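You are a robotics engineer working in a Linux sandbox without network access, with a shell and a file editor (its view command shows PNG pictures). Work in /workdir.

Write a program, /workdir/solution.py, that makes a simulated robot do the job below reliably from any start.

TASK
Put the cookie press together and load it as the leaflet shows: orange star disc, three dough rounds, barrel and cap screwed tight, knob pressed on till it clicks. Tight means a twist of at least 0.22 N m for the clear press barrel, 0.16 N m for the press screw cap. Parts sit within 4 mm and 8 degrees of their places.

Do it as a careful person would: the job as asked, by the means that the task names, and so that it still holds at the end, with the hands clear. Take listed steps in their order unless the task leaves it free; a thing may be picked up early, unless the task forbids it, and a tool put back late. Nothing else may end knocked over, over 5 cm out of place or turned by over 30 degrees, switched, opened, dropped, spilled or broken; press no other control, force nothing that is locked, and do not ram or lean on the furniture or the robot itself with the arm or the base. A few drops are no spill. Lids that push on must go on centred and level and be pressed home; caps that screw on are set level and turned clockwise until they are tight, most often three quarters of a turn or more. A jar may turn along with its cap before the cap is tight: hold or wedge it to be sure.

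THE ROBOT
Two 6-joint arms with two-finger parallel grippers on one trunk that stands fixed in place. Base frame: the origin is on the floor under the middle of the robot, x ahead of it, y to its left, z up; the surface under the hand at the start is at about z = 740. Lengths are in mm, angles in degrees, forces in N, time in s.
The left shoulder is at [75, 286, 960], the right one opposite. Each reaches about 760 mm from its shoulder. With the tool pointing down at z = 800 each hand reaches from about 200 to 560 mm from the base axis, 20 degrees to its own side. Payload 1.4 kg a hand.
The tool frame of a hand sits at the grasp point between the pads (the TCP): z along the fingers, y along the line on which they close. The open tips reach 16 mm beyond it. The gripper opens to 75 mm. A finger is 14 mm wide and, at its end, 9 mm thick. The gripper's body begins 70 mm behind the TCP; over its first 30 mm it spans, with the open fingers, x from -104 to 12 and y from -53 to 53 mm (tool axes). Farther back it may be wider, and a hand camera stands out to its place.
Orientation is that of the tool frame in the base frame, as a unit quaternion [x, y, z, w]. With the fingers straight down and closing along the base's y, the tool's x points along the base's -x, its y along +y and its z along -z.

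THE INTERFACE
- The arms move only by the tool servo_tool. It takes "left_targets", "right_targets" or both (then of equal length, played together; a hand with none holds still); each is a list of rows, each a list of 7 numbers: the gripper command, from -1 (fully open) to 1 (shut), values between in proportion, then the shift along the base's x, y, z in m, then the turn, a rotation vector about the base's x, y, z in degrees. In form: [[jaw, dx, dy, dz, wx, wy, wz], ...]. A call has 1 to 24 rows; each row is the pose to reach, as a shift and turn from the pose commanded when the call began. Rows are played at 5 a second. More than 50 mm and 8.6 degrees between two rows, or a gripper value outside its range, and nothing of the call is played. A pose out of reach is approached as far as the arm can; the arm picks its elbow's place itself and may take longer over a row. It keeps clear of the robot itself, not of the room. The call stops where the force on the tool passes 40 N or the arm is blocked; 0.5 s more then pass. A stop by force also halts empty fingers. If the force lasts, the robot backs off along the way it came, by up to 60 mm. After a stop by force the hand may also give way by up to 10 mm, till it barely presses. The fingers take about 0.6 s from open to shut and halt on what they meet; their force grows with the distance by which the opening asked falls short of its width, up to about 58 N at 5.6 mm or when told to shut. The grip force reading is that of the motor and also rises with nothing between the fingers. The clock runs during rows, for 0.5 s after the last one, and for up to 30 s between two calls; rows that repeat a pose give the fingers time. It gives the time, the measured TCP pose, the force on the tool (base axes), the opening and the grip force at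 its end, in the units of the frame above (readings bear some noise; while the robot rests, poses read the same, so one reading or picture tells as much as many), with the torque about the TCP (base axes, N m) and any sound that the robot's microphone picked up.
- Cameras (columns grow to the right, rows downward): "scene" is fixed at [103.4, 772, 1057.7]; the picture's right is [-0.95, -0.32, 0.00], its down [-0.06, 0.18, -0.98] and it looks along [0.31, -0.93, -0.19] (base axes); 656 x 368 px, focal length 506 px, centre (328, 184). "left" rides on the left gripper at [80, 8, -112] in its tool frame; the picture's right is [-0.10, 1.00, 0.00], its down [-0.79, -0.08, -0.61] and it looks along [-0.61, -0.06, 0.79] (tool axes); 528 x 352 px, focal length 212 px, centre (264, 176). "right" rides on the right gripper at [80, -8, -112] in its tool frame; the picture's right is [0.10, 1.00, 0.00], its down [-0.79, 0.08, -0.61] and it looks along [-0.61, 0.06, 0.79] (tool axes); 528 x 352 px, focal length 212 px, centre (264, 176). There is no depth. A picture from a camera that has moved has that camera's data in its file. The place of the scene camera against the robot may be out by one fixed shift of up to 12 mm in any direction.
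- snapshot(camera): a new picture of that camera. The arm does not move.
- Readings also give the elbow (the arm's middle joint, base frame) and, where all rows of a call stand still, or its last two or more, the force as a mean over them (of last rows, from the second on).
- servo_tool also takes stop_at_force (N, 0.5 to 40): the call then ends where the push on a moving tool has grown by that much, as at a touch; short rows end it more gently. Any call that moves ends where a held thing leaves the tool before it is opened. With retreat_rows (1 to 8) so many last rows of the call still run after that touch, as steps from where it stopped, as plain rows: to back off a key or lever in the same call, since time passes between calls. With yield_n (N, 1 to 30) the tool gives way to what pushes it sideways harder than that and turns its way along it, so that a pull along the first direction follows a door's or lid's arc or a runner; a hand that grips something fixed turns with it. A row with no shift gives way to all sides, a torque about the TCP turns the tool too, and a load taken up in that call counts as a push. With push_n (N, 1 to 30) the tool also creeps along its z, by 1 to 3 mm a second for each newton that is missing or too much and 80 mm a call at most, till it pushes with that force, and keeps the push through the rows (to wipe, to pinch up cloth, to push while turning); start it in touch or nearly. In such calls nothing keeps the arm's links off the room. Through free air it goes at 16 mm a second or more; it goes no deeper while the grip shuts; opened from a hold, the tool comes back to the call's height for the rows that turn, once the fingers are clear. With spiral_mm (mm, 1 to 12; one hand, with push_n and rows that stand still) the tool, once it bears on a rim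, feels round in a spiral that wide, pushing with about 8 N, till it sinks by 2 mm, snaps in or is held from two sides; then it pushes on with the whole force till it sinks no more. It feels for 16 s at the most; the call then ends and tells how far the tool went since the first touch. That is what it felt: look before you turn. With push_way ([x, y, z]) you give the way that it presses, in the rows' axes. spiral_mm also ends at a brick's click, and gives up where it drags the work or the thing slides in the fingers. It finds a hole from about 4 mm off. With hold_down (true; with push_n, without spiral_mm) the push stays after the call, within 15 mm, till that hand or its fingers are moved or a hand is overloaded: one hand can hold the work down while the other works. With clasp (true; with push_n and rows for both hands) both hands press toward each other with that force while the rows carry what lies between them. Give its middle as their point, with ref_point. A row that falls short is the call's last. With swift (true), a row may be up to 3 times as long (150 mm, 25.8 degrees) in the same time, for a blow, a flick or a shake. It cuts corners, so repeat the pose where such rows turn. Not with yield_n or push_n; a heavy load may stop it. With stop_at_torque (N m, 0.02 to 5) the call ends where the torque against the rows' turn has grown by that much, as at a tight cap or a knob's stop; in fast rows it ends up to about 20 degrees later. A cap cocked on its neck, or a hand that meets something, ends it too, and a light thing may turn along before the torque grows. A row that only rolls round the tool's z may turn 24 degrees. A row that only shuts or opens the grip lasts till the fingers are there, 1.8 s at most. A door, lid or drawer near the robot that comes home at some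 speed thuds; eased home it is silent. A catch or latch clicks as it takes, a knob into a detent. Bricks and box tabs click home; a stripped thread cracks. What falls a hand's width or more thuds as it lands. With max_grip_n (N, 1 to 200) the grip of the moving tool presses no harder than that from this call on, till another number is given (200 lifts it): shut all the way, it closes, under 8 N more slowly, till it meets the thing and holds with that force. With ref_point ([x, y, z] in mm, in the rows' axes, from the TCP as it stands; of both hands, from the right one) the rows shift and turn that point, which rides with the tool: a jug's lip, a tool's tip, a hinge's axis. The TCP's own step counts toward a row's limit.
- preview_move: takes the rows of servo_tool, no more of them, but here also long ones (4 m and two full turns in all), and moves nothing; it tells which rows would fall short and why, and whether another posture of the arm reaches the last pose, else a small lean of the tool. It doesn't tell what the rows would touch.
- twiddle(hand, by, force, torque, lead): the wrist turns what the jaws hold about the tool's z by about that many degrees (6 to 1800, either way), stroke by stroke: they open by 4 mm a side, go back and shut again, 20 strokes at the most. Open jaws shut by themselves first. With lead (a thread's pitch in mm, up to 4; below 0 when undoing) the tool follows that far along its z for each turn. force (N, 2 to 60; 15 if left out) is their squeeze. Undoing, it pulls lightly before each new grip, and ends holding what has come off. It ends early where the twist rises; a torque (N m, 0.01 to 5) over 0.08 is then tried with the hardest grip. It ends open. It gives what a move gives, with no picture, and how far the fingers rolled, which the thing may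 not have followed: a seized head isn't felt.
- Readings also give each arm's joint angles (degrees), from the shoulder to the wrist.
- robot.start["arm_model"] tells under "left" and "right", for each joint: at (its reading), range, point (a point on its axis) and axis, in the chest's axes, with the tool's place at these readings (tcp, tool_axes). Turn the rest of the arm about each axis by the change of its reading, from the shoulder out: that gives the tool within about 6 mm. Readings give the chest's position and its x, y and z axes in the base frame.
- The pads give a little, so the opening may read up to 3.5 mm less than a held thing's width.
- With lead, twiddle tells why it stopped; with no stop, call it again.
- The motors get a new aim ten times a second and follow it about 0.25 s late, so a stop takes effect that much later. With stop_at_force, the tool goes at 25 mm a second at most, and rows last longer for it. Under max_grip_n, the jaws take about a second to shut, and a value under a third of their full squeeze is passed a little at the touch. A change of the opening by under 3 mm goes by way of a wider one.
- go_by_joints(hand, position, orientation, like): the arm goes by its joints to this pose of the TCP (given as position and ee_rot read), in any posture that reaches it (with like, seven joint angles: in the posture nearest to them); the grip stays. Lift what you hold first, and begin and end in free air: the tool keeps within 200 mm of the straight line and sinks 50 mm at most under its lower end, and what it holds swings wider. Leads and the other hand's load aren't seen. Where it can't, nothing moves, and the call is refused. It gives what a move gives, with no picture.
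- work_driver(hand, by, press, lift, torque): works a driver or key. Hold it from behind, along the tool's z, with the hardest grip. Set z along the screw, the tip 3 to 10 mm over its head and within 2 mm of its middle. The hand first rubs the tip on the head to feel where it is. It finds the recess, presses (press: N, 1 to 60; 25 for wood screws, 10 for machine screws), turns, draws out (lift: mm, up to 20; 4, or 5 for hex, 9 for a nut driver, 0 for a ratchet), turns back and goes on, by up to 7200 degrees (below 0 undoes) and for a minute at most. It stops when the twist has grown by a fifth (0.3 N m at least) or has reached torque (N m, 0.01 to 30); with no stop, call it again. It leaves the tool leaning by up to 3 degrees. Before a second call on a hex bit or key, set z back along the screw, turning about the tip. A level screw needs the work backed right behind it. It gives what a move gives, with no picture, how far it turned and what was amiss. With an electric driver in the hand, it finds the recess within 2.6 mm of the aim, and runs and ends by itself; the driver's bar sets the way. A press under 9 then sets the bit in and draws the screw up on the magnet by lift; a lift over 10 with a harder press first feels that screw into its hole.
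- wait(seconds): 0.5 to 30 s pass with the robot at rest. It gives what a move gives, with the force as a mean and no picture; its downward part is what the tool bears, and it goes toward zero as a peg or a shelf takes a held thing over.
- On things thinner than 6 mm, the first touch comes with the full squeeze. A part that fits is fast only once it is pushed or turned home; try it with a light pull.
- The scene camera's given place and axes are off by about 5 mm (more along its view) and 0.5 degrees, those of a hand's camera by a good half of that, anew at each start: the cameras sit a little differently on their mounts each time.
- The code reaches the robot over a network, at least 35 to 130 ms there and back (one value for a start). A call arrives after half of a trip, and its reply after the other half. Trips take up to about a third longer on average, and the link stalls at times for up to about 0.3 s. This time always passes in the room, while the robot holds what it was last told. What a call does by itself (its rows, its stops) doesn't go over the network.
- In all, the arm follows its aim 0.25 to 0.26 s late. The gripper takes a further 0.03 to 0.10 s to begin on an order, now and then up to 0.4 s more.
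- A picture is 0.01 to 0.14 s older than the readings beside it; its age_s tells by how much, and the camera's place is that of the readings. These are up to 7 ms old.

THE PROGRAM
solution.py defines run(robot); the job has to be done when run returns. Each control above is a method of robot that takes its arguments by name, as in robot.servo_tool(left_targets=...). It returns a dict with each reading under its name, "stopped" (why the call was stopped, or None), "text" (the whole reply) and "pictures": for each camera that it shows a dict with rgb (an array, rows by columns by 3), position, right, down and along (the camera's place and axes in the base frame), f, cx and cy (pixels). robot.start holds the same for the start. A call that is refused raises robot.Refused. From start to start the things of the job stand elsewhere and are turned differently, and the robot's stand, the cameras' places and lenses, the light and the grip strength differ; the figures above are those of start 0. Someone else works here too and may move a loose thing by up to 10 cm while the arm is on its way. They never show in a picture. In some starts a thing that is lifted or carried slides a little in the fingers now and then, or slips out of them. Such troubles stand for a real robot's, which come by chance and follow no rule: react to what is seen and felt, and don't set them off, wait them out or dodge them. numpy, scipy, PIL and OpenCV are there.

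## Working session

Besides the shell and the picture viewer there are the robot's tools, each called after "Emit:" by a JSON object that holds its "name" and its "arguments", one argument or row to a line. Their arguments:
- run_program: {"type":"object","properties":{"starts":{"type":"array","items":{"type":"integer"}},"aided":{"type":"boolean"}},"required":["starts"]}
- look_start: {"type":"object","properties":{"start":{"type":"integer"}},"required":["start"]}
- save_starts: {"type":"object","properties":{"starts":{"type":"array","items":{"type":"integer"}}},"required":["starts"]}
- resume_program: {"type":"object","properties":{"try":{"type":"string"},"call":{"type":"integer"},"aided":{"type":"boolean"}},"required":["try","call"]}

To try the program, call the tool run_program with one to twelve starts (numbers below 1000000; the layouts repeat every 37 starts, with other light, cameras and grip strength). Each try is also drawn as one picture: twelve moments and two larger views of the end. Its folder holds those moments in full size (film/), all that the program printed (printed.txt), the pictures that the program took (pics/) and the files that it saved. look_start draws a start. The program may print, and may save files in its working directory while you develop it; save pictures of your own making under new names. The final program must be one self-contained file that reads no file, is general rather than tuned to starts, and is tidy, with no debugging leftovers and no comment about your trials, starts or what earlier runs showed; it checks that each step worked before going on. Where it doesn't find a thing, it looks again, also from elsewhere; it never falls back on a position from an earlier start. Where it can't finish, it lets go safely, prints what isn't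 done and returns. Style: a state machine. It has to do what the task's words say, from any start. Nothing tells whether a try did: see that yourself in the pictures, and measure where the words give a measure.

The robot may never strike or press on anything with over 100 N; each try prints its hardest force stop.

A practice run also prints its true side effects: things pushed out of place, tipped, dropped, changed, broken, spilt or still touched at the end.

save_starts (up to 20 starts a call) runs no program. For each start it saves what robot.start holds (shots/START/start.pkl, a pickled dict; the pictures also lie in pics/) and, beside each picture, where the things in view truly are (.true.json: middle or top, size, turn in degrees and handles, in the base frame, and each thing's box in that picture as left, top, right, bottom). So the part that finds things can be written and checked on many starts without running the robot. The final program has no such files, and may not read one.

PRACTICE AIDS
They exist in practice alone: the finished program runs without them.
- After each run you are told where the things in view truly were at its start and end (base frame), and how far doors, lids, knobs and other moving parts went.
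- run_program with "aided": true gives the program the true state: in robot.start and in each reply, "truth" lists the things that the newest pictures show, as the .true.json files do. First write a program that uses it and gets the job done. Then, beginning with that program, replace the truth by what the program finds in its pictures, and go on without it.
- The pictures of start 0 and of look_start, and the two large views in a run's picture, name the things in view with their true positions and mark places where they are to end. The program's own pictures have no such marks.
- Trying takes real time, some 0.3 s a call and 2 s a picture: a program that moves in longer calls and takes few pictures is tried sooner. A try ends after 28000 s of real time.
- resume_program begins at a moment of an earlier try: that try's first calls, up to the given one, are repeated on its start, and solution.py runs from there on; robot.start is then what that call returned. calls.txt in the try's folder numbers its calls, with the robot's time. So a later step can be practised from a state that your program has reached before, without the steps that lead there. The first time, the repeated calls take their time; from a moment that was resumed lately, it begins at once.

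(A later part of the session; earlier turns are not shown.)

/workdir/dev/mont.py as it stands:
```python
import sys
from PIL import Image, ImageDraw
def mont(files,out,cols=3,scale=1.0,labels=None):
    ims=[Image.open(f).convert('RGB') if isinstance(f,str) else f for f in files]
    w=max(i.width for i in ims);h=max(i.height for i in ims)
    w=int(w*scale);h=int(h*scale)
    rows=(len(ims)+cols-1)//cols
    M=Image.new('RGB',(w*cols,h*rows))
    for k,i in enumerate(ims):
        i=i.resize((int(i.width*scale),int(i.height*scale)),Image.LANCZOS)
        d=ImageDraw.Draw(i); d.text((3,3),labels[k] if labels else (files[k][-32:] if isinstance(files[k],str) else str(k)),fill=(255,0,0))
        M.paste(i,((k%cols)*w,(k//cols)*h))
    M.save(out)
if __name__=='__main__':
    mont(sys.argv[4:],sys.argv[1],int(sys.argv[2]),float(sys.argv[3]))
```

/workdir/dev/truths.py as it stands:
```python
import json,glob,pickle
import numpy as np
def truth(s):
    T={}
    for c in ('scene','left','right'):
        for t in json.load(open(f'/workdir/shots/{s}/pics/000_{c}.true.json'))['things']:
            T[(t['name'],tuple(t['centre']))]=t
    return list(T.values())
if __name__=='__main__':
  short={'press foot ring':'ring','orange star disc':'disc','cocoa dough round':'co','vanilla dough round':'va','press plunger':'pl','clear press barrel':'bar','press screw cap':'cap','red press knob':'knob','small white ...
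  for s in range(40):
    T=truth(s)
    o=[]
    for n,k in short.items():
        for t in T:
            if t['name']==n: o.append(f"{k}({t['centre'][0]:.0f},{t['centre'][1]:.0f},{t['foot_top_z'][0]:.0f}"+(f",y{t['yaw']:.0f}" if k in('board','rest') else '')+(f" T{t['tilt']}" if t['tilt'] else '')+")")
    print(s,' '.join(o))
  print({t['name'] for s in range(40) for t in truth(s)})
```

```bash
cd /workdir && cat > dev/base.py <<'E'
import numpy as np, pickle, time, math
from scipy.spatial.transform import Rotation as Rot
np.set_printoptions(precision=1,suppress=True,linewidth=170)
DOWN=np.diag([-1.,1,-1])
def rv(v): return Rot.from_rotvec(np.radians(v)).as_matrix()
def vr(R): return np.degrees(Rot.from_matrix(R).as_rotvec())
def tool(yaw=0,pitch=0,roll=0): return rv([0,0,yaw])@rv([0,-pitch,0])@rv([roll,0,0])@DOWN
class Rec:
    """records every call"""
    def __init__(s,robot):
        s.r=robot;s.log=[('start',{},robot.start)];s.last=robot.start;s.start=robot.start;s.Refused=robot.Refused
    def __getattr__(s,n):
        f=getattr(s.r,n)
        def g(**k):
            o=f(**k)
            s.log.append((n,k,o))
            if 'left_position' in o: s.last=o
            return o
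        return g
    def save(s): pickle.dump(s.log,open('log.pkl','wb'))
class Arm:
    def __init__(s,rb,h): s.rb=rb;s.h=h;s.jaw=-1
    @property
    def p(s): return np.array(s.rb.last[s.h+'_position'])
    @property
    def R(s): return Rot.from_quat(s.rb.last[s.h+'_ee_rot']).as_matrix()
    @property
    def q(s): return np.array(s.rb.last[s.h+'_joint angles'])
    @property
    def F(s): return np.array(s.rb.last[s.h+'_wrist_force'])
    @property
    def T(s): return np.array(s.rb.last[s.h+'_torque'])
    @property
    def w(s): return s.rb.last[s.h+'_gripper_width']
    def rel(s,d=(0,0,0),w=(0,0,0),step=35,turn=8,hold=0,**k):
        d=np.array(d,float);w=np.array(w,float)
        n=int(max(1,math.ceil(np.linalg.norm(d)/step),math.ceil(np.linalg.norm(w)/turn)))
        while n+hold>24:
            f=20/n
            s.rel(d*f,w*f,step*1.001,turn*1.001,0,**k);d=d*(1-f);w=w*(1-f);n-=20
        rows=[[s.jaw,*(d*i/n/1000),*(w*i/n)] for i in list(range(1,n+1))+[n]*hold]
        return s.rb.servo_tool(**{s.h+'_targets':[[float(x) for x in r] for r in rows]},**k)
    def to(s,p,R=None,**k):
        return s.rel(np.array(p)-s.p,vr(R@s.R.T) if R is not None else (0,0,0),**k)
    def grip(s,width,**k):
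        s.jaw=1-width/37.5
        return s.rel(hold=1,**k)
    def snap(s): return s.rb.snapshot(camera=s.h)['pictures'][s.h]
    def say(s,tag=''):
        l=s.rb.last
        print(f"{len(s.rb.log)-1} t{l['t']} {tag} {s.h} p{s.p} r{vr(s.R@DOWN.T)} F{s.F} T{np.array2string(s.T,precision=2)} w{s.w} g{l[s.h+'_gripper_force']} stop={l['stopped']}",{k:v for k,v in l.items() if k not in KNOWN and 'allow' not in k})
KNOWN={'stopped','text','t','chest position','chest axes','truth','pictures','arm_model'}|{h+'_'+k for h in('left','right') for k in('position','ee_rot','wrist_force','torque','gripper_width','gripper_force','joint angles','elbow','mean force')}
def things(r,name): return [t for t in r['truth'] if name in t['name']]
E
cat > solution.py <<'E'
import sys; sys.path.insert(0,'/workdir/dev')
from base import *
def run(robot):
    rb=Rec(robot);L=Arm(rb,'left');R=Arm(rb,'right')
    rng=np.random.default_rng(1)
    try:
        L.to([250,480,990],tool(0))
        for A,sg in ((R,-1),(L,1)):
            for i in range(26):
                y=rng.uniform(-60,200)*sg; x=rng.uniform(290,430); z=rng.uniform(880,950)
                az=np.degrees(np.arctan2(y-300*sg,x-60))
                yaw=az*0.6+rng.uniform(-50,50); pitch=rng.choice([0,0,0,-20,20,35])
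                if pitch>0: x+=pitch*2.5; yaw=az+rng.uniform(-20,20)
                p=np.array([x,y,z]);A.to(p,tool(yaw,pitch),hold=1)
                print(A.p-p,vr(A.R@tool(yaw,pitch).T),A.q,rb.last['stopped'])
                A.snap()
            A.to([250,480*sg,990],tool(0))
    finally: rb.save()
E
```

```text
(no output)
```

Emit:
{"name": "run_program", "arguments": {
  "starts": [0,5],
  "aided": true
}}

```text
start 0: the program ran to its end; ended at 103 s after 107 calls; force stops 0; side effects: none; picture: runs/005_start0/film.png
truly, at the start (base frame, mm): press foot ring middle [264.0, -4.0, 752.0], turned -59.0 degrees; orange star disc middle [335.0, 92.0, 760.0], turned -90.0 degrees; cocoa dough round middle [421.0, -8.0, 752.0], turned 149.0 degrees; vanilla dough round middle [561.0, 133.0, 752.0], turned -63.0 degrees; cocoa dough round middle [279.0, -217.0, 752.0], turned 153.0 degrees; press plunger middle [548.0, -55.0, 785.0], turned 136.0 degrees; clear press barrel middle [401.0, -227.0, 787.0], turned -16.0 degrees; press screw cap middle [539.0, -134.0, 748.0], turned -99.0 degrees; red press knob middle [364.0, 168.0, 754.0], turned 154.0 degrees; yellow flower disc middle [255.0, 92.0, 760.0], turned -90.0 degrees; small white board middle [363.0, -136.0, 743.0], turned -90.0 degrees; wooden disc rest middle [335.0, 92.0, 749.0], turned -90.0 degrees; blue clover disc middle [415.0, 91.0, 760.0], turned -90.0 degrees; clear square lid middle [333.0, -422.0, 760.0], turned -90.0 degrees; brown carton middle [288.0, 364.0, 754.0], turned -86.0 degrees; yellow carton middle [398.0, 364.0, 754.0], turned -95.0 degrees
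truly, at the end (base frame, mm): press foot ring middle [264.0, -4.0, 752.0], turned -59.0 degrees; orange star disc middle [335.0, 92.0, 760.0], turned -90.0 degrees; cocoa dough round middle [421.0, -8.0, 752.0], turned 149.0 degrees; vanilla dough round middle [561.0, 133.0, 752.0], turned -63.0 degrees; cocoa dough round middle [279.0, -217.0, 752.0], turned 153.0 degrees; press plunger middle [548.0, -55.0, 785.0], turned 136.0 degrees; clear press barrel middle [401.0, -227.0, 787.0], turned -16.0 degrees; press screw cap middle [539.0, -134.0, 748.0], turned -99.0 degrees; red press knob middle [364.0, 168.0, 754.0], turned 154.0 degrees; clear square lid middle [333.0, -422.0, 760.0], turned -90.0 degrees; clear gift box middle [333.0, -622.0, 758.0], turned -90.0 degrees; yellow carton middle [398.0, 364.0, 754.0], turned -95.0 degrees; red divider strip middle [466.0, -527.0, 760.0], turned -90.0 degrees; red divider strip middle [499.0, -527.0, 760.0], turned -90.0 degrees; wooden strip rack middle [516.0, -527.0, 749.0], turned -90.0 degrees; green carton middle [508.0, 364.0, 754.0], turned -87.0 degrees
truly, parts that move: pink cookie mailer right inner wall turns from 90 (shut) to 0 (open) degrees: -0 at the start, -0 to -0 on the way, -0 at the end; pink cookie mailer right wall top turns from 90 (shut) to 0 (open) degrees: -0 at the start, -0 to -0 on the way, -0 at the end; pink cookie mailer right outer wall turns from 90 (shut) to 0 (open) degrees: -0 at the start, -0 to -0 on the way, -0 at the end; pink cookie mailer right front ear turns from 90 (shut) to 0 (open) degrees: -0 at the start, -0 to -0 on the way, -0 at the end; pink cookie mailer right back ear turns from 90 (shut) to 0 (open) degrees: 0 at the start, 0 to 0 on the way, 0 at the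 end
 [-0.   0.1 -0.2] [ 30.4  28.    0.   85.9  32.   82.7 -10.6] None
[ 1.8  0.7 -2.3] [0.2 0.1 0.3] [ 17.7  10.3   0.  111.8  26.9  72.7 -25.8] None
[-1.8 -0.4  2.6] [ 0.1 -0.   0. ] [ 37.8  23.8   0.  101.1  21.4  79.6 -15.1] None
[ 1.  -0.1  0.5] [ 0.3 -0.5  0.3] [44.3 35.2  0.  74.3 49.9 89.  -3.2] None
[-0.7  1.9  1.5] [-0.1  0.2  0. ] [28.6 41.2  0.  59.3 79.6 90.  23.6] None
[-0.5 -0.2 -3.1] [-0.1  0.5 -0.1] [42.9 29.8  0.  87.3 63.3 89.9 36.4] None
[-0.7 -4.8 -0.5] [-0.4  0.1 -0.1] [38.6 20.5  0.  98.4 26.  92.4  4. ] None
[ 1.1 -0.2 -2.2] [ 0.3 -0.2  0.1] [24.1 19.3  0.  90.4 50.1 89.2 -3.2] None
[-1.   1.5  2.4] [ 0.2  0.4 -0.3] [41.8 33.9  0.  83.4 28.2 92.3  3.4] None
[ 23.1 -24.4 -12.3] [-18.3 -16.4   8.9] [41.9 62.2  0.  26.7 86.2 92.1 -7.8] None
[-4.8  2.6 -0.2] [ 0.4  0.9 -0.4] [ 18.2  11.2   0.  110.3  39.5  92.3   5.8] None
[ 2.6 -2.2  2.1] [-0.1 -0.6  0.1] [43.1 42.7  0.  64.5 72.2 90.3 48.8] None
[-49.1 -32.6 -14.9] [ -0.  -12.9   4.6] [37.  54.1  0.  43.4 87.8 85.3 39.7] None
[ 31.8 -10.7 -37.6] [ -6.5 -11.7  58.1] [37.  54.2  0.  43.5 87.8 85.2 38.4] None
[ -7.4 -40.1  -2.4] [ 0.4 -2.7 -0.5] [18.2 46.6  0.  62.1 87.5 83.9 20.8] None
[-0.7 -0.9  0.5] [ 0.1  0.3 -0.1] [39.5 40.7  0.  71.8 67.7 89.9 14.2] None
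[3.3 0.8 1.3] [-0.  -0.3  0.1] [ 18.9   6.9   0.  107.7  45.6  94.7  12.7] None
[ 1.5 22.7 -1. ] [-1.5 -1.9  4.1] [50.8 49.2  0.  41.3 87.2 90.6 -0.4] None
[ 0.   0.1 -2.9] [ 0.2  0.7 -0.2] [21.4 26.3  0.  82.8 71.6 90.  19.9] None
[ 1.8 -0.7  1.5] [-0.1  0.1  0.3] [ 34.4  14.6   0.  103.5  62.   89.8   1.1] None
[-1.6  1.3  0.7] [-0.4 -0.4 -0.6] [41.  25.6  0.  92.1 61.7 89.9 20.5] None
[ 1.8 -1.2  0.6] [ 0.1 -0.3  0.1] [22.6 26.4  0.  80.9 72.6 90.2 30.4] None
[15.6 18.4  1.2] [-2.8 -7.4 20.7] [32.4 38.2  0.  67.1 87.3 90.7  6.5] None
[-0.5  0.2 -1.5] [ 0.4  0.4 -0.4] [18.6 22.1  0.  88.9 69.5 90.2  9.3] None
[ 0.9  2.  -0.5] [-0.1  0.2  0.1] [ 36.1  19.1   0.  102.4  58.6  89.9  29.3] None
[-58.1  54.    2. ] [-2.6 -9.4  7.6] [37.4 53.6  0.  49.  87.2 87.  21.3] None
[-19.8  41.8  -5.6] [ 5.   5.5 33.7] [40.3 56.1  0.  43.2 87.7 88.2 10.8] None
[-0.8 -1.5 -2.4] [ 0.1  0.3 -0.3] [49.5 42.4  0.  61.2 76.6 89.9 13.8] None
[-45.9 -85.5  -7.9] [ -1.9  -9.2 -18. ] [27.8 43.9  0.  58.6 87.4 85.5 16.2] None
[-0.4  0.3 -1.5] [0.5 0.5 0.1] [ 15.5   0.8   0.  129.2  18.6  75.1 -23. ] None
[-0.9  0.6 -0.3] [-0.6 -0.2  0.1] [38.7 44.9  0.  67.2 87.4 91.2 -4.7] None
[ 0.2 -0.2 -2. ] [0.7 0.1 0.2] [ 31.5  29.5   0.   81.   69.9  90.6 -31.5] None

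start 5: the program ran to its end; ended at 104 s after 107 calls; force stops 0; side effects: none; picture: runs/005_start5/film.png
truly, at the start (base frame, mm): press foot ring middle [434.0, -35.0, 752.0], turned 62.0 degrees; orange star disc middle [393.0, 116.0, 760.0], turned -87.0 degrees; cocoa dough round middle [337.0, -139.0, 758.0], turned 107.0 degrees; vanilla dough round middle [385.0, -240.0, 752.0], turned -27.0 degrees; cocoa dough round middle [487.0, -149.0, 758.0], turned -106.0 degrees; press plunger middle [572.0, 40.0, 785.0], turned 178.0 degrees; clear press barrel middle [314.0, 22.0, 787.0], turned 17.0 degrees; press screw cap middle [611.0, -176.0, 748.0], turned -164.0 degrees; red press knob middle [499.0, 281.0, 754.0], turned -171.0 degrees; yellow flower disc middle [313.0, 112.0, 760.0], turned -87.0 degrees; wooden disc rest middle [393.0, 116.0, 749.0], turned -87.0 degrees; small white board middle [437.0, -139.0, 743.0], turned -87.0 degrees; blue clover disc middle [473.0, 120.0, 760.0], turned -87.0 degrees; brown carton middle [338.0, 364.0, 754.0], turned -86.0 degrees; yellow carton middle [448.0, 364.0, 754.0], turned -95.0 degrees; clear square lid middle [383.0, -422.0, 760.0], turned -90.0 degrees
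truly, at the end (base frame, mm): press foot ring middle [434.0, -35.0, 752.0], turned 62.0 degrees; orange star disc middle [393.0, 116.0, 760.0], turned -87.0 degrees; cocoa dough round middle [337.0, -139.0, 758.0], turned 107.0 degrees; vanilla dough round middle [385.0, -240.0, 752.0], turned -27.0 degrees; cocoa dough round middle [487.0, -149.0, 758.0], turned -106.0 degrees; press plunger middle [572.0, 40.0, 785.0], turned 178.0 degrees; clear press barrel middle [314.0, 22.0, 787.0], turned 17.0 degrees; red press knob middle [499.0, 281.0, 754.0], turned -171.0 degrees; brown carton middle [338.0, 364.0, 754.0], turned -86.0 degrees; clear square lid middle [383.0, -422.0, 760.0], turned -90.0 degrees; clear gift box middle [383.0, -622.0, 758.0], turned -90.0 degrees; yellow carton middle [448.0, 364.0, 754.0], turned -95.0 degrees; red divider strip middle [516.0, -527.0, 760.0], turned -90.0 degrees; red divider strip middle [549.0, -527.0, 760.0], turned -90.0 degrees; green carton middle [558.0, 364.0, 754.0], turned -87.0 degrees; wooden strip rack middle [566.0, -527.0, 749.0], turned -90.0 degrees
truly, parts that move: pink cookie mailer right front ear turns from 90 (shut) to 0 (open) degrees: -0 at the start, -0 to -0 on the way, -0 at the end; pink cookie mailer right inner wall turns from 90 (shut) to 0 (open) degrees: -0 at the start, -0 to -0 on the way, -0 at the end; pink cookie mailer right wall top turns from 90 (shut) to 0 (open) degrees: -0 at the start, -0 to -0 on the way, -0 at the end; pink cookie mailer right outer wall turns from 90 (shut) to 0 (open) degrees: -0 at the start, -0 to -0 on the way, -0 at the end; pink cookie mailer front wall turns from 90 (shut) to 0 (open) degrees: 0 at the start, 0 to 0 on the way, 0 at the end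; pink cookie mailer right back ear turns from 90 (shut) to 0 (open) degrees: 0 at the start, 0 to 0 on the way, 0 at the end
 [-0.  -0.1 -0.1] [ 30.4  28.7   0.   84.8  32.1  82.6 -10.7] None
[-0.7 -1.1  1.2] [ 0.1 -0.3  0.2] [ 17.7   9.1   0.  112.4  27.1  73.  -25.7] None
[-4.1  0.7  1.3] [0.4 0.1 0.1] [ 38.   23.7   0.  101.5  21.1  79.4 -14.9] None
[ 1.4 -0.9  2.7] [ 0.4 -0.2  0.1] [44.1 35.4  0.  73.5 50.8 88.8 -3.1] None
[ 0.1  1.4 -3.4] [-0.4  0.3  0.2] [28.6 41.6  0.  59.8 79.  90.2 23.5] None
[ 1.7  1.4 -0.8] [-0.1  0.5  0.1] [42.9 30.3  0.  86.  64.2 89.8 36.2] None
[ 0.4  0.2 -1.1] [-0.4 -0.1 -0.5] [37.9 20.1  0.  99.2 25.6 91.9  3.2] None
[-0.7 -0.3 -2.1] [ 0.5  0.1 -0. ] [24.2 19.3  0.  90.3 50.7 89.2 -3.1] None
[0.  1.2 3.1] [-0.5  0.1  0.2] [41.7 33.5  0.  84.2 27.  92.3  4. ] None
[ 24.1 -27.6  -9. ] [-19.3 -17.    9. ] [42.  61.9  0.  26.4 85.8 91.8 -7.6] None
[-2.8  2.7  0.1] [ 0.6  1.3 -0.4] [ 18.   12.    0.  109.3  40.3  92.2   5.7] None
[ 0.9 -0.2  0.6] [-0.1 -0.6  0.2] [43.1 42.   0.  66.  71.5 90.4 49. ] None
[-48.2 -32.1 -18.5] [  0.3 -12.7   4.8] [36.9 54.8  0.  43.1 87.9 85.5 39.8] None
[ 31.7 -10.4 -41. ] [ -6.  -11.5  58.1] [37.  54.7  0.  43.3 87.8 85.3 38.6] None
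[ -5.  -29.4  -5. ] [ 0.1 -2.  -0.6] [16.6 46.9  0.  62.4 87.5 83.9 19.2] None
[-2.4  0.3 -0.2] [-0.1  0.   0.1] [39.5 39.9  0.  73.4 66.7 89.9 14.4] None
[ 1.9 -0.7  1.2] [ 0.2  0.  -0.1] [ 19.2   7.    0.  107.5  46.1  94.7  12.8] None
[ 2.5 23.9  1.3] [-1.4 -2.1  4.8] [50.7 49.3  0.  40.5 87.8 90.9  0.1] None
[-1.6  1.2 -5. ] [-0.1  0.5 -0.4] [21.2 25.6  0.  84.3 70.5 89.8 19.6] None
[ 2.5 -1.7  2.7] [-0.3 -0.   0.3] [ 34.5  14.5   0.  103.3  62.   89.8   1.2] None
[-1.1  1.6  1.5] [-0.4 -0.2 -0.2] [40.8 25.7  0.  91.9 62.1 89.9 20.8] None
[-0.1  0.5 -0.2] [ 0.3  0.  -0.2] [22.6 26.3  0.  81.3 72.7 90.4 30. ] None
[15.6 17.5  1.9] [-2.7 -7.7 20.3] [32.7 38.2  0.  66.8 87.4 91.   6.5] None
[ 1.1 -0.8 -3.8] [ 0.5  0.6 -0.4] [18.7 22.9  0.  88.5 69.4 90.3  9.4] None
[-1.3  0.5  1.4] [-0.2  0.  -0. ] [ 36.5  18.6   0.  102.6  58.8  89.8  29.6] None
[-56.6  52.9   3.5] [-2.8 -9.5  7.8] [37.4 54.2  0.  47.7 87.9 86.8 21.2] None
[-19.   42.8  -6.6] [ 5.   5.7 33.5] [40.1 56.3  0.  43.2 87.7 88.  10.4] None
[-0.7 -1.6 -1. ] [ 0.1  0.2 -0.2] [49.5 42.3  0.  61.1 76.8 89.9 13.9] None
[-45.8 -82.9  -8.5] [ -2.   -8.8 -17.1] [27.3 44.1  0.  58.6 87.6 85.1 16.4] None
[-1.4 -0.5 -1.8] [0.5 0.5 0.1] [ 15.6   0.6   0.  129.5  18.4  75.2 -22.8] None
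[-0.3  2.   1. ] [-0.5 -0.4 -0.1] [38.6 44.5  0.  67.6 87.2 91.6 -4.8] None
[ 1.5 -1.5 -2. ] [0.6 0.5 0.1] [ 31.4  30.3   0.   79.8  70.6  90.2 -31.6] None
```

```bash
cd /workdir && ls -la --time-style=full-iso runs/005_start0/solution.py runs/005_start0/log.pkl runs/005_start5/solution.py runs/005_start5/log.pkl; python3 dev/mont.py tmp/m.png 4 1 $(ls runs/005_start0/pics/*.png | sed -n '4,11p;32,39p')
```

```text
-rw-r--r-- 1 agent agent 31263654 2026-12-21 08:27:03.901044339 +0000 runs/005_start0/log.pkl
-rw-r--r-- 1 agent agent      816 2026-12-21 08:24:18.031789990 +0000 runs/005_start0/solution.py
-rw-r--r-- 1 agent agent 31264923 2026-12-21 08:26:57.857044050 +0000 runs/005_start5/log.pkl
-rw-r--r-- 1 agent agent      816 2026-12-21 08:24:16.002142021 +0000 runs/005_start5/solution.py
```

View /workdir/tmp/m.png

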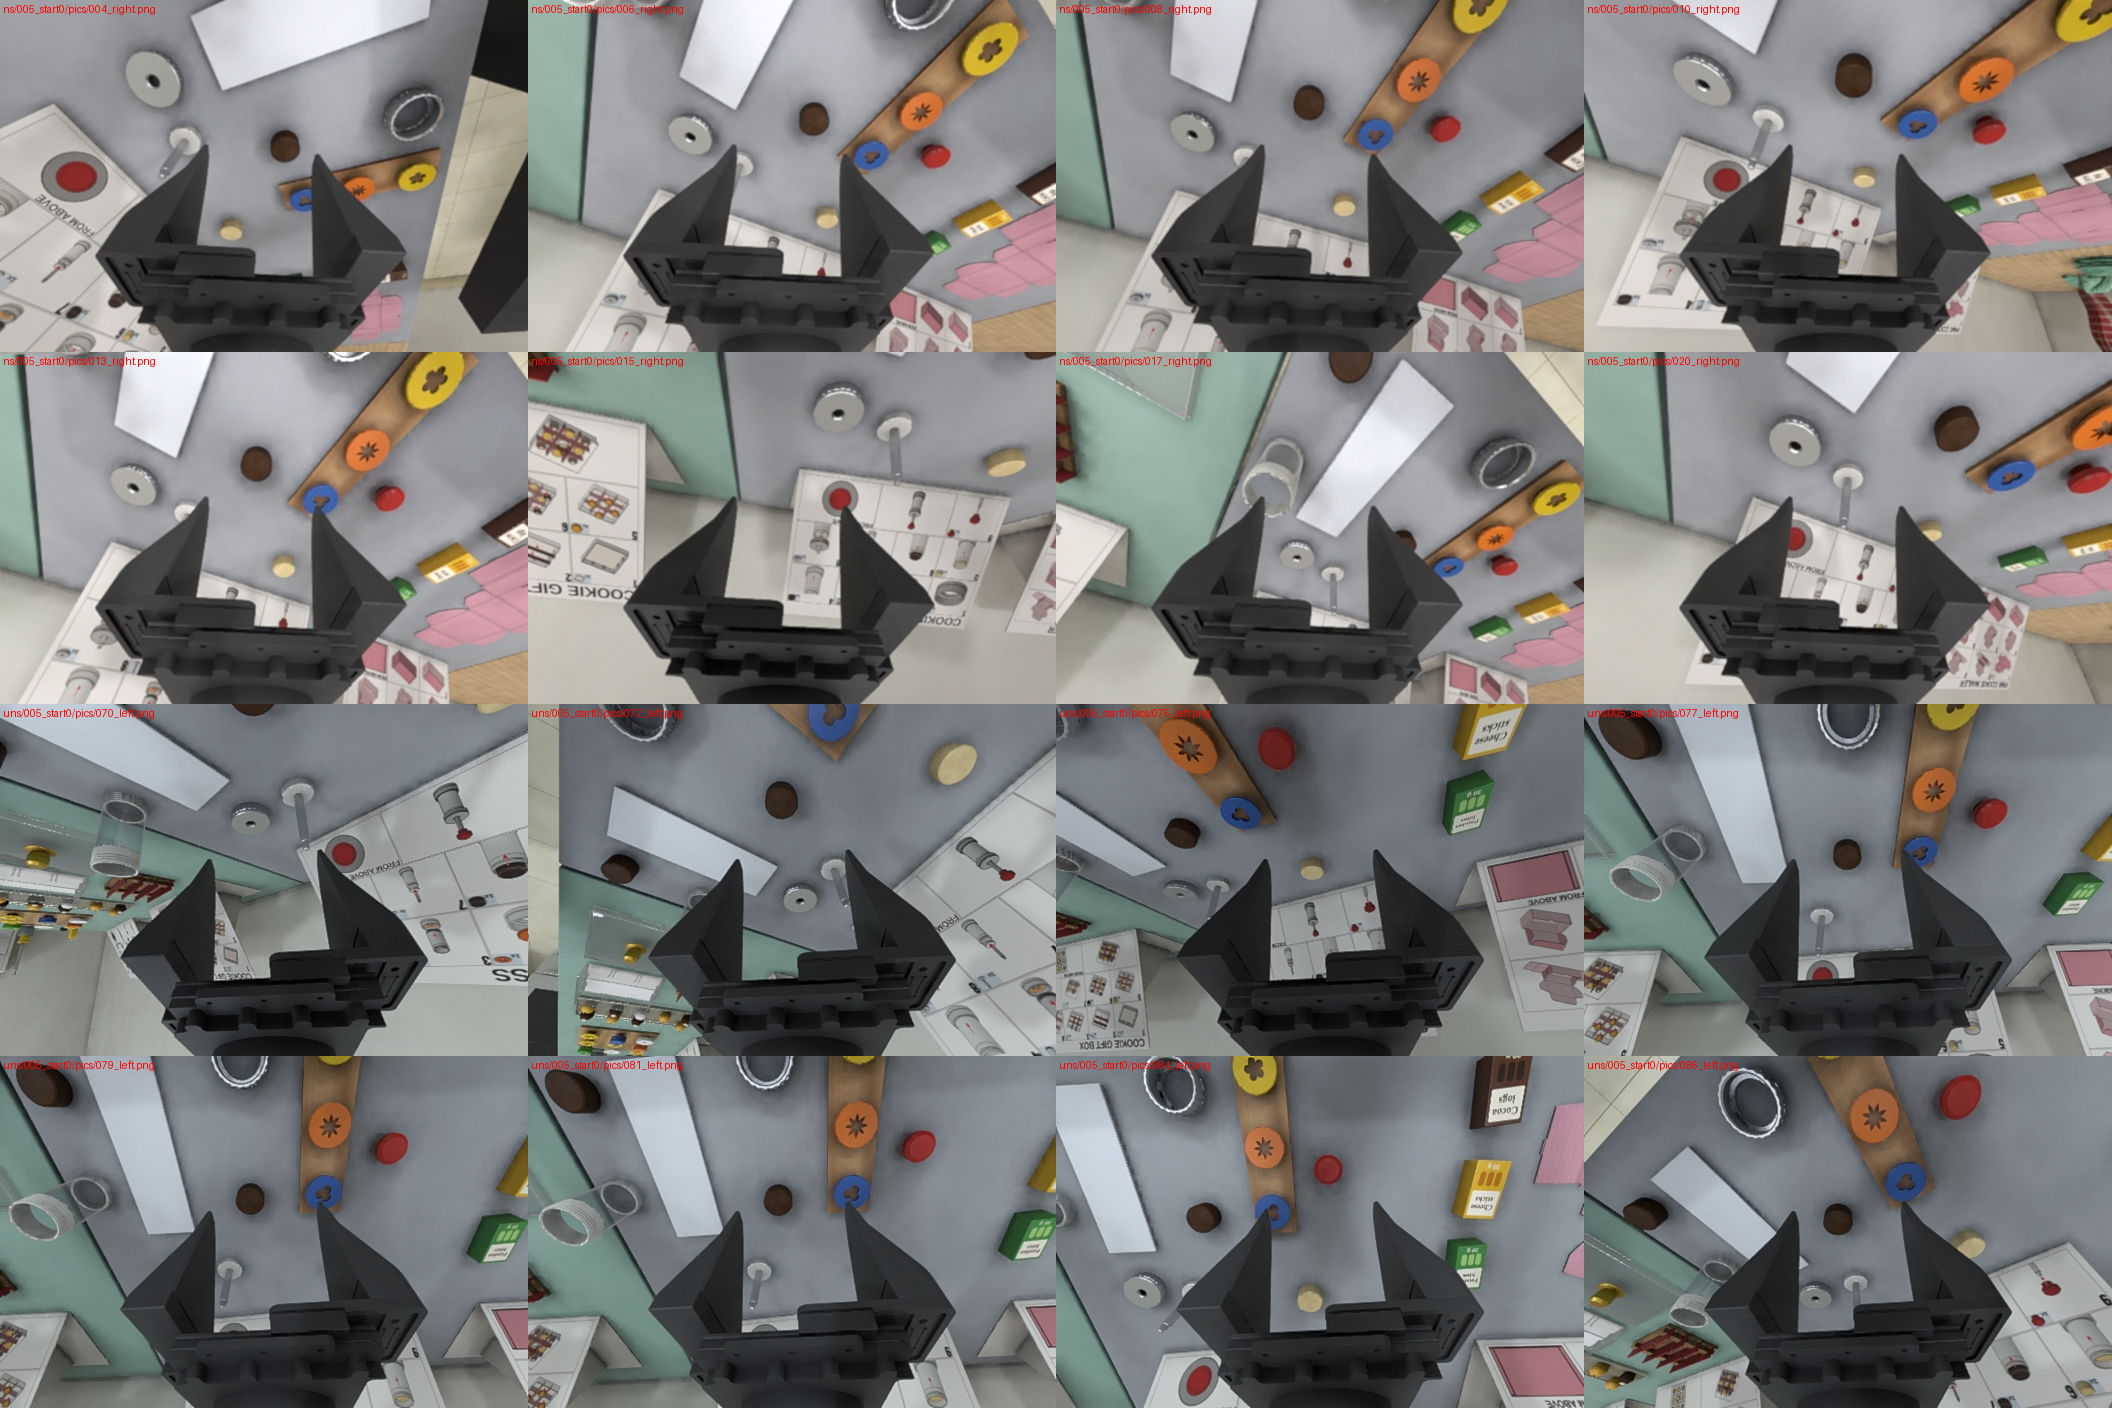

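```bash
cd /workdir && cat > dev/cal0.py <<'E'
import sys; sys.path.insert(0,'/workdir/dev')
from base import *
import cv2
from scipy.optimize import least_squares
from truths import truth
np.set_printoptions(precision=2)
def views(run):
    log=pickle.load(open(f'/workdir/runs/{run}/log.pkl','rb'));last=None;V=[]
    for n,k,o in log:
        if 'left_position' in o: last=o
        for c,p in o['pictures'].items():
            if c!='scene': V.append(dict(h=c,pic=p,rd=last,Rc=np.array([p['right'],p['down'],p['along']]).T,pc=np.array(p['position']),q=np.array(last[c+'_joint angles']),p=np.array(last[c+'_position']),R=Rot.from_quat(last[c+'_ee_rot']).as_matrix()))
    return V,log
def proj(P,pc,Rc,f=211.8):
    X=(P-pc)@Rc
    return np.stack([264+f*X[...,0]/X[...,2],176+f*X[...,1]/X[...,2]],-1)
th=np.linspace(0,2*np.pi,48,endpoint=False)
def circ(c,r,z): return np.stack([c[0]+r*np.cos(th),c[1]+r*np.sin(th),z+0*th],-1)
def model(t):
    c=t['centre'];z0,z1=t['foot_top_z'];r=t['size'][0]/2
    if 'disc' in t['name']: return np.vstack([circ(c,r,z1),circ(c,r,z1-4)])
    if 'knob' in t['name']: return np.vstack([circ(c,r,z1-6),circ(c,r,z1-10),circ(c,13,z1),circ(c,10,z0)])
    return np.vstack([circ(c,r,z1),circ(c,r,z0)])
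def cen(uv):
    h=cv2.convexHull(uv.astype(np.float32),returnPoints=False)[:,0];P=uv[h];Q=np.roll(P,-1,0)
    cr=P[:,0]*Q[:,1]-P[:,1]*Q[:,0];A=cr.sum()/2
    return ((P+Q)*cr[:,None]).sum(0)/6/A,abs(A)
def masks(rgb):
    x=cv2.GaussianBlur(rgb,(0,0),0.6)
    hsv=cv2.cvtColor(x,cv2.COLOR_RGB2HSV).astype(int);H,S,V=hsv[...,0],hsv[...,1],hsv[...,2]
    return {'blue clover disc':(H>100)&(H<120)&(S>95),'yellow flower disc':(H>=21)&(H<32)&(S>150),'red press knob':((H<4)|(H>170))&(S>115)&(V>60),
     'vanilla dough round':(H>14)&(H<30)&(S>40)&(S<150)&(V>80),'cocoa dough round':(H<18)&(S>45)&(V<85),'orange star disc':(H>=4)&(H<12)&(S>170)&(V>110)}
def blobs(v,T):
    M=masks(v['pic']['rgb']);out=[]
    for i,t in enumerate(T):
        if t['name'] not in M: continue
        P=model(t)
        if ((P-v['pc'])@v['Rc'])[:,2].min()<50: continue
        c,A=cen(proj(P,v['pc'],v['Rc']))
        n,lab,st,ce=cv2.connectedComponentsWithStats(M[t['name']].astype(np.uint8))
        best=None
        for k in range(1,n):
            if st[k,4]<40 or np.linalg.norm(ce[k]-c)>35: continue
            if st[k,0]==0 or st[k,1]==0 or st[k,0]+st[k,2]>=528: continue
            ys,xs=np.nonzero(lab==k)
            pts=np.stack([xs,ys],-1)+0.5
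            if (cv2.dilate((lab==k).astype(np.uint8),np.ones((5,5)))&v['gm']).any(): continue
            c2,A2=cen(pts)
            if 0.7<A2/A<1.3: best=(i,c2,A2)
        if best: out.append(best)
    return out
def load(run,s):
    V,log=views(run);T=truth(s)
    for h in ('left','right'):
        g=np.array([v['pic']['rgb'].max(2) for v in V if v['h']==h]);gm=(np.percentile(g,70,axis=0)<85).astype(np.uint8)
        for v in V:
            if v['h']==h: v['gm']=gm
    for v in V: v['b']=blobs(v,T)
    return V,T,log
if __name__=='__main__':
  for run,s in (('005_start0',0),('005_start5',5)):
    V,T,log=load(run,s)
    for v in V:
        if len(v['b'])<5: continue
        def res(x):
            D=rv(x[3:]);pc=v['p']+x[:3]+D@(v['pc']-v['p'])
            return np.concatenate([cen(proj(model(T[i]),pc,D@v['Rc']))[0]-c for i,c,A in v['b']])
        r=least_squares(res,np.zeros(6),diff_step=None,loss='soft_l1',f_scale=.5)
        az=np.degrees(np.arctan2(v['p'][1]-(300 if v['h']=='left' else -300),v['p'][0]-60));Z=rv([0,0,-az])
        print(v['h'],len(v['b']),'dp(arm)',Z@r.x[:3],'dr(arm)',Z@r.x[3:],'rms %.2f'%np.sqrt(np.mean(r.fun**2)),v['q'][[0,1,3,4,5,6]].round())
E
python3 dev/cal0.py
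```

```text
right 5 dp(arm) [0.73 4.22 2.86] dr(arm) [-2.5  -0.13  1.65] rms 0.50 [35. 49. 52. 79. 90.  8.]
right 5 dp(arm) [3.04 4.91 3.12] dr(arm) [-2.46  0.57  1.82] rms 0.33 [39. 57. 35. 87. 90. 19.]
right 5 dp(arm) [ 1.79  2.29 -0.75] dr(arm) [-1.3  -1.39  2.32] rms 0.15 [19. 40. 64. 88. 81. 34.]
right 5 dp(arm) [ 2.07 -0.04  0.59] dr(arm) [-2.42 -0.01  1.55] rms 0.27 [ 46.  26.  82.  54.  83. -20.]
right 5 dp(arm) [1.18 2.99 1.14] dr(arm) [-2.23  0.2   1.99] rms 0.49 [40. 64. 25. 87. 91. 24.]
right 5 dp(arm) [2.81 5.99 2.3 ] dr(arm) [-2.97  0.92  1.58] rms 0.39 [40. 65. 24. 88. 91. 24.]
left 5 dp(arm) [-2.55  4.05  1.29] dr(arm) [ 0.6   1.41 -0.79] rms 0.13 [40. 56. 43. 88. 88. 11.]
right 6 dp(arm) [ 1.04  3.22 -1.67] dr(arm) [-2.81 -0.82 -0.07] rms 0.33 [31. 15. 92. 73. 90. 31.]
left 5 dp(arm) [ 0.64  2.52 -0.5 ] dr(arm) [ 1.65  1.26 -1.27] rms 0.21 [29. 13. 95. 72. 90. 29.]
right 5 dp(arm) [ 0.99  5.85 -2.94] dr(arm) [-3.21 -0.96  0.2 ] rms 0.32 [32. 31. 76. 73. 90. 45.]
right 5 dp(arm) [-2.63  2.39  1.84] dr(arm) [-2.52 -0.98 -0.78] rms 0.23 [ 20.   4. 116.  41.  87.  -7.]
left 5 dp(arm) [ 1.84  8.49 -4.72] dr(arm) [ 0.58  1.47 -1.48] rms 0.17 [37. 55. 43. 88. 86. 40.]
left 5 dp(arm) [ 1.04  9.12 -4.55] dr(arm) [ 0.59  1.35 -1.47] rms 0.15 [37. 55. 43. 88. 85. 39.]
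left 5 dp(arm) [ 2.48  2.83 -0.14] dr(arm) [ 1.19  1.08 -1.53] rms 0.20 [19. 23. 88. 69. 90.  9.]
left 5 dp(arm) [ 4.25  9.32 -3.94] dr(arm) [ 0.41  1.97 -1.42] rms 0.18 [37. 54. 48. 88. 87. 21.]
left 6 dp(arm) [ 4.49  4.8  -2.89] dr(arm) [ 0.69  1.4  -1.66] rms 0.19 [27. 44. 59. 88. 85. 16.]
```

```bash
cd /workdir && cat > dev/ba0.py <<'E'
from cal0 import *
from scipy.sparse import lil_matrix
import scipy.sparse as sp, scipy.sparse.linalg as spl
def skew(v):
    S=np.zeros(v.shape[:-1]+(3,3));S[...,0,1]=-v[...,2];S[...,0,2]=v[...,1];S[...,1,0]=v[...,2];S[...,1,2]=-v[...,0];S[...,2,0]=-v[...,1];S[...,2,1]=v[...,0];return S
def feats(V):
    sift=cv2.SIFT_create(contrastThreshold=0.02,enable_precise_upscale=True)
    for v in V:
        g=cv2.cvtColor(v['pic']['rgb'],cv2.COLOR_RGB2GRAY)
        m=1-cv2.dilate(v['gm'],np.ones((13,13)))
        k,d=sift.detectAndCompute(g,m)
        keep=[i for i,a in enumerate(k) if a.size<14]
        v['k']=np.array([k[i].pt for i in keep])+0.5;d=d[keep];v['d']=np.sqrt(d/d.sum(1,keepdims=True)).astype(np.float32)
def tracks(V):
    par={}
    def find(a):
        while par.setdefault(a,a)!=a: a=par[a]
        return a
    K=np.array([[211.8,0,264],[0,211.8,176],[0,0,1]])
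    for i,a in enumerate(V):
        for j in range(i):
            b=V[j];S=a['d']@b['d'].T
            o=np.argsort(-S,1)[:,:2];s=np.take_along_axis(S,o,1);d=np.sqrt(np.maximum(2-2*s,0))
            ok=(d[:,0]<0.75*d[:,1])&(S.argmax(0)[o[:,0]]==np.arange(len(o)))
            ia=np.nonzero(ok)[0];ib=o[ok,0]
            if len(ia)<12: continue
            E,m=cv2.findEssentialMat(a['k'][ia],b['k'][ib],K,cv2.RANSAC,0.999,0.7)
            if m is None or m.sum()<12: continue
            for x,y in zip(ia[m[:,0]>0],ib[m[:,0]>0]): par[find((i,x))]=find((j,y))
    G={}
    for a in list(par): G.setdefault(find(a),[]).append(a)
    return [g for g in G.values() if len(g)>=3 and len({a[0] for a in g})==len(g)]
def ba(V,T,verbose=True):
    feats(V);tr=tracks(V)
    pc=np.array([v['pc'] for v in V]);Rc=np.array([v['Rc'] for v in V]);pc0=pc.copy();Rc0=Rc.copy()
    X=[];oi=[];oj=[];uv=[]
    for g in tr:
        A=np.zeros((3,3));b=np.zeros(3);ds=[]
        for i,k in g:
            u=V[i]['k'][k];d=Rc[i]@np.array([(u[0]-264)/211.8,(u[1]-176)/211.8,1]);d/=np.linalg.norm(d);M=np.eye(3)-np.outer(d,d);A+=M;b+=M@pc[i];ds.append(d)
        if np.linalg.eigvalsh(A)[0]<0.01: continue
        x=np.linalg.solve(A,b)
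        if min(((x-pc[i])@Rc[i])[2] for i,k in g)<80: continue
        if max(np.linalg.norm(proj(x,pc[i],Rc[i])-V[i]['k'][k]) for i,k in g)>25: continue
        for i,k in g: oi.append(i);oj.append(len(X));uv.append(V[i]['k'][k])
        X.append(x)
    nf=len(X);nfo=len(oi)
    for t in T: X.append(model(t).mean(0))
    X=np.array(X);X0=X.copy()
    bl=[(i,b) for i,v in enumerate(V) for b in v['b']]
    for i,b in bl: oi.append(i);oj.append(nf+b[0]);uv.append(b[1])
    oi=np.array(oi);oj=np.array(oj);uv=np.array(uv);uv0=uv.copy();n=len(V);m=len(X)
    for it in range(30):
        for k,(i,b) in enumerate(bl):
            P=model(T[b[0]]);uv[nfo+k]=uv0[nfo+k]-(cen(proj(P,pc[i],Rc[i]))[0]-proj(P.mean(0),pc[i],Rc[i]))
        D=X[oj]-pc[oi];Y=np.einsum('nij,ni->nj',Rc[oi],D)
        r=211.8*Y[:,:2]/Y[:,2:]+[264,176]-uv
        e=np.linalg.norm(r,axis=1);c=max(0.5,8*0.7**it);w=1/np.sqrt(1+(e/c)**2)/0.35
        Jp=np.zeros((len(r),2,3));Jp[:,0,0]=Jp[:,1,1]=211.8/Y[:,2];Jp[:,:,2]=-211.8*Y[:,:2]/Y[:,2:]**2
        JX=np.einsum('nak,nik->nai',Jp,Rc[oi])*w[:,None,None];JR=JX@skew(D)
        B=np.concatenate([-JX,JR,JX],2);cols=np.concatenate([oi[:,None]*6+np.arange(6),n*6+oj[:,None]*3+np.arange(3)],1)
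        J=sp.csr_matrix((B.ravel(),(np.repeat(np.arange(2*len(r)),9),np.repeat(cols,2,0).ravel())),shape=(2*len(r),6*n+3*m))
        pw=np.concatenate([np.tile([1/30]*3+[1/0.3]*3,n),np.full(3*nf,1e-3),np.tile([1/.3,1/.3,1/.4],m-nf)])
        pr=np.concatenate([np.hstack([pc-pc0,Rot.from_matrix(Rc@Rc0.transpose(0,2,1)).as_rotvec()]).ravel(),np.zeros(3*nf),(X-X0)[nf:].ravel()])
        H=J.T@J+sp.diags(pw**2);dx=-spl.spsolve(H.tocsc(),J.T@(r*w[:,None]).ravel()+pw**2*pr)
        dc=dx[:6*n].reshape(n,6);pc=pc+dc[:,:3];Rc=Rot.from_rotvec(dc[:,3:]).as_matrix()@Rc;X=X+dx[6*n:].reshape(m,3)
    C=np.linalg.inv(H.toarray())
    print('pts',nf,'median err',np.median(e[:nfo]),np.median(e[nfo:]))
    for i,v in enumerate(V): v['pt']=pc[i];v['Rt']=Rc[i];v['n']=int(((oi==i)&(e<1)).sum());v['sd']=np.sqrt(np.diag(C)[6*i:6*i+6])*[1,1,1,57.3,57.3,57.3]
    return X[:nf]
if __name__=='__main__':
  for run,s in (('005_start0',0),('005_start5',5)):
    V,T,log=load(run,s);X=ba(V,T)
    pickle.dump((V,X),open(f'/workdir/tmp/ba_{run}.pkl','wb'))
    for v in sorted(V,key=lambda v:v['h']):
        D=v['Rt']@v['Rc'].T;dp=v['pt']+D@(v['p']-v['pc'])-v['p']
        az=np.degrees(np.arctan2(v['p'][1]-(300 if v['h']=='left' else -300),v['p'][0]-60));Z=rv([0,0,-az])
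        if s==0: print(v['h'][0],v['n'],'dp',Z@dp,'dr',Z@vr(D),'sd %.1f %.2f'%(v['sd'][:3].max(),v['sd'][3:].max()),v['q'][[0,1,3,4,5,6]].round())
E
cd dev && time python3 ba0.py
```

```text
pts 1059 median err 0.23165101758890028 0.170323672861296
l 98 dp [-3.19  1.64  1.92] dr [ 0.38  1.74 -0.98] sd 0.8 0.13 [43. 14. 86. 79. 90. 43.]
l 53 dp [-5.4   3.44 -4.08] dr [ 0.95  2.22 -0.67] sd 0.6 0.15 [39. 20. 98. 26. 92.  4.]
l 56 dp [-4.93  2.   -0.74] dr [ 0.84  1.88 -0.77] sd 0.8 0.14 [24. 19. 90. 50. 89. -3.]
l 32 dp [-4.29  5.22 -4.29] dr [ 0.78  2.62 -0.71] sd 0.8 0.17 [42. 34. 83. 28. 92.  3.]
l 49 dp [-4.63  5.73 -0.83] dr [ 0.54  2.18 -0.77] sd 0.7 0.14 [42. 62. 27. 86. 92. -8.]
l 145 dp [-4.19  1.57  0.49] dr [ 0.64  1.92 -0.89] sd 0.6 0.13 [ 18.  11. 110.  40.  92.   6.]
l 86 dp [-3.35  2.44  0.46] dr [ 0.44  1.84 -0.96] sd 0.6 0.12 [43. 43. 64. 72. 90. 49.]
l 71 dp [-1.83  3.46  1.36] dr [ 0.27  1.54 -0.8 ] sd 0.6 0.13 [37. 54. 43. 88. 85. 40.]
l 78 dp [-1.96  3.65  1.04] dr [ 0.32  1.55 -0.8 ] sd 0.6 0.12 [37. 54. 44. 88. 85. 38.]
l 51 dp [0.02 1.63 3.63] dr [ 0.21  1.34 -0.91] sd 0.7 0.14 [18. 47. 62. 88. 84. 21.]
l 113 dp [-3.77  4.49  0.65] dr [ 0.4   1.88 -0.82] sd 0.6 0.13 [40. 41. 72. 68. 90. 14.]
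l 146 dp [-4.57  0.39  0.81] dr [ 0.62  1.96 -0.94] sd 0.7 0.13 [ 19.   7. 108.  46.  95.  13.]
l 39 dp [-3.78  4.75  1.42] dr [ 0.49  2.13 -0.92] sd 0.8 0.15 [51. 49. 41. 87. 91. -0.]
l 98 dp [-2.49  1.45  3.33] dr [ 0.34  1.74 -0.92] sd 0.7 0.13 [21. 26. 83. 72. 90. 20.]
l 104 dp [-3.21  3.96  3.03] dr [ 0.52  1.69 -0.8 ] sd 0.7 0.12 [ 34.  15. 104.  62.  90.   1.]
l 100 dp [-3.63  3.8   1.75] dr [ 0.44  1.75 -0.81] sd 0.6 0.13 [41. 26. 92. 62. 90. 20.]
l 95 dp [-2.43  1.25  2.83] dr [ 0.33  1.68 -0.91] sd 0.7 0.13 [23. 26. 81. 73. 90. 30.]
l 115 dp [-0.53  3.54  3.91] dr [ 0.24  1.51 -0.83] sd 0.7 0.13 [32. 38. 67. 87. 91.  6.]
l 125 dp [-2.59  0.77  3.71] dr [ 0.39  1.81 -1.09] sd 0.7 0.13 [19. 22. 89. 70. 90.  9.]
l 89 dp [-3.4   2.64  2.9 ] dr [ 0.35  1.81 -0.91] sd 0.6 0.13 [ 36.  19. 102.  59.  90.  29.]
l 81 dp [-1.9   4.34  2.01] dr [ 0.38  1.47 -0.8 ] sd 0.6 0.13 [37. 54. 49. 87. 87. 21.]
l 81 dp [-2.15  4.73  1.67] dr [ 0.37  1.69 -0.79] sd 0.6 0.13 [40. 56. 43. 88. 88. 11.]
l 83 dp [-3.93  3.68  1.04] dr [ 0.38  2.02 -1.02] sd 0.7 0.13 [50. 42. 61. 77. 90. 14.]
l 103 dp [-0.82  3.47  3.17] dr [ 0.27  1.46 -0.88] sd 0.7 0.13 [28. 44. 59. 87. 86. 16.]
l 36 dp [-3.9   2.84 -2.82] dr [ 0.7   1.6  -0.77] sd 0.9 0.14 [ 16.   1. 129.  19.  75. -23.]
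l 42 dp [0.31 4.76 4.3 ] dr [ 0.28  1.66 -0.82] sd 0.7 0.14 [39. 45. 67. 87. 91. -5.]
l 74 dp [-2.21  4.36  2.9 ] dr [ 0.52  1.78 -1.  ] sd 0.8 0.14 [ 32.  30.  81.  70.  91. -32.]
r 109 dp [0.52 0.87 1.49] dr [-0.98 -0.71  2.16] sd 0.8 0.13 [16. 14. 93. 73. 90. 17.]
r 48 dp [ 1.92 -0.39  1.16] dr [-1.15 -0.53  2.03] sd 0.7 0.14 [ 35.  47.  59.  74.  90. -29.]
r 115 dp [ 1.4  -0.11 -0.12] dr [-1.24 -0.41  2.05] sd 0.6 0.12 [35. 49. 52. 79. 90.  8.]
r 115 dp [ 1.68  1.51 -0.61] dr [-1.39 -0.39  2.19] sd 0.6 0.12 [39. 57. 35. 87. 90. 19.]
r 104 dp [-0.01  1.15  0.1 ] dr [-1.9  -0.11  1.76] sd 0.5 0.12 [39. 32. 84. 44. 93.  8.]
r 112 dp [ 1.25  0.85 -0.45] dr [-1.42 -0.36  2.2 ] sd 0.6 0.12 [39. 53. 45. 81. 90. 16.]
r 87 dp [-1.8   2.09  0.95] dr [-1.9  -0.18  1.4 ] sd 0.8 0.15 [ 16.  17. 104.  25.  97.  10.]
r 73 dp [ 1.36 -1.01  1.35] dr [-0.83 -0.65  2.1 ] sd 0.8 0.13 [20. 22. 98. 59. 90. -4.]
r 89 dp [-0.98  0.01  0.83] dr [-1.76 -0.36  1.66] sd 0.6 0.13 [26. 34. 83. 44. 89. -1.]
r 117 dp [ 0.76 -0.3  -0.96] dr [-2.01 -0.41  1.67] sd 0.7 0.13 [ 42.  49.  44.  68.  84. -17.]
r 126 dp [1.66 1.94 0.34] dr [-1.33 -0.5   2.26] sd 0.7 0.12 [32. 31. 76. 73. 90. 45.]
r 101 dp [ 2.31  0.83 -0.47] dr [-0.89 -1.15  2.31] sd 0.7 0.12 [19. 40. 64. 88. 81. 34.]
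r 94 dp [ 0.92 -0.74 -0.21] dr [-2.1  -0.46  1.64] sd 0.7 0.13 [ 46.  26.  82.  54.  83. -20.]
r 76 dp [1.4  1.42 0.64] dr [-1.32 -0.5   2.38] sd 0.6 0.12 [42. 31. 87. 62. 90.  1.]
r 66 dp [-0.33 -0.2   1.62] dr [-1.74 -0.67  1.84] sd 0.7 0.12 [ 23.  12. 112.  37.  84. -15.]
r 86 dp [-0.39  1.61  1.97] dr [-1.66 -0.68  1.93] sd 0.7 0.12 [ 20.   4. 116.  41.  87.  -8.]
r 87 dp [ 2.03  1.32 -0.44] dr [-1.6  -0.45  2.04] sd 0.7 0.13 [ 45.  53.  36.  88.  90. -10.]
r 81 dp [-1.45 -0.31  1.23] dr [-2.06 -0.63  1.35] sd 0.7 0.13 [ 16.  17. 108.  22.  79. -17.]
r 140 dp [ 1.19  1.   -0.56] dr [-1.5  -0.2   2.11] sd 0.6 0.12 [40. 64. 25. 87. 91. 24.]
r 115 dp [ 1.1   1.57 -1.12] dr [-1.49 -0.18  2.12] sd 0.6 0.12 [40. 65. 24. 88. 91. 24.]
r 76 dp [ 1.37 -0.21 -1.43] dr [-1.37 -0.41  1.97] sd 0.6 0.12 [45. 45. 65. 71. 90.  5.]
r 133 dp [-0.7   0.63  0.57] dr [-2.27 -0.35  1.42] sd 0.6 0.13 [ 30.  28.  86.  32.  83. -11.]
r 107 dp [-1.08  0.11  1.5 ] dr [-2.07 -0.83  1.38] sd 0.7 0.12 [ 18.  10. 112.  27.  73. -26.]
r 126 dp [-0.79 -0.89 -0.  ] dr [-2.38 -0.49  1.21] sd 0.5 0.12 [ 38.  24. 101.  21.  80. -15.]
r 127 dp [ 0.01 -0.21 -0.28] dr [-2.05 -0.26  1.65] sd 0.6 0.12 [44. 35. 74. 50. 89. -3.]
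r 93 dp [1.19 2.34 0.25] dr [-1.24 -0.49  2.25] sd 0.7 0.13 [29. 41. 59. 80. 90. 24.]
r 66 dp [ 1.39  0.59 -0.42] dr [-1.45 -0.29  2.02] sd 0.6 0.13 [43. 30. 87. 63. 90. 36.]
pts 525 median err 0.2037886264211618 0.196192235456605
real	2m57.003s
user	4m24.527s
sys	0m5.015s
```

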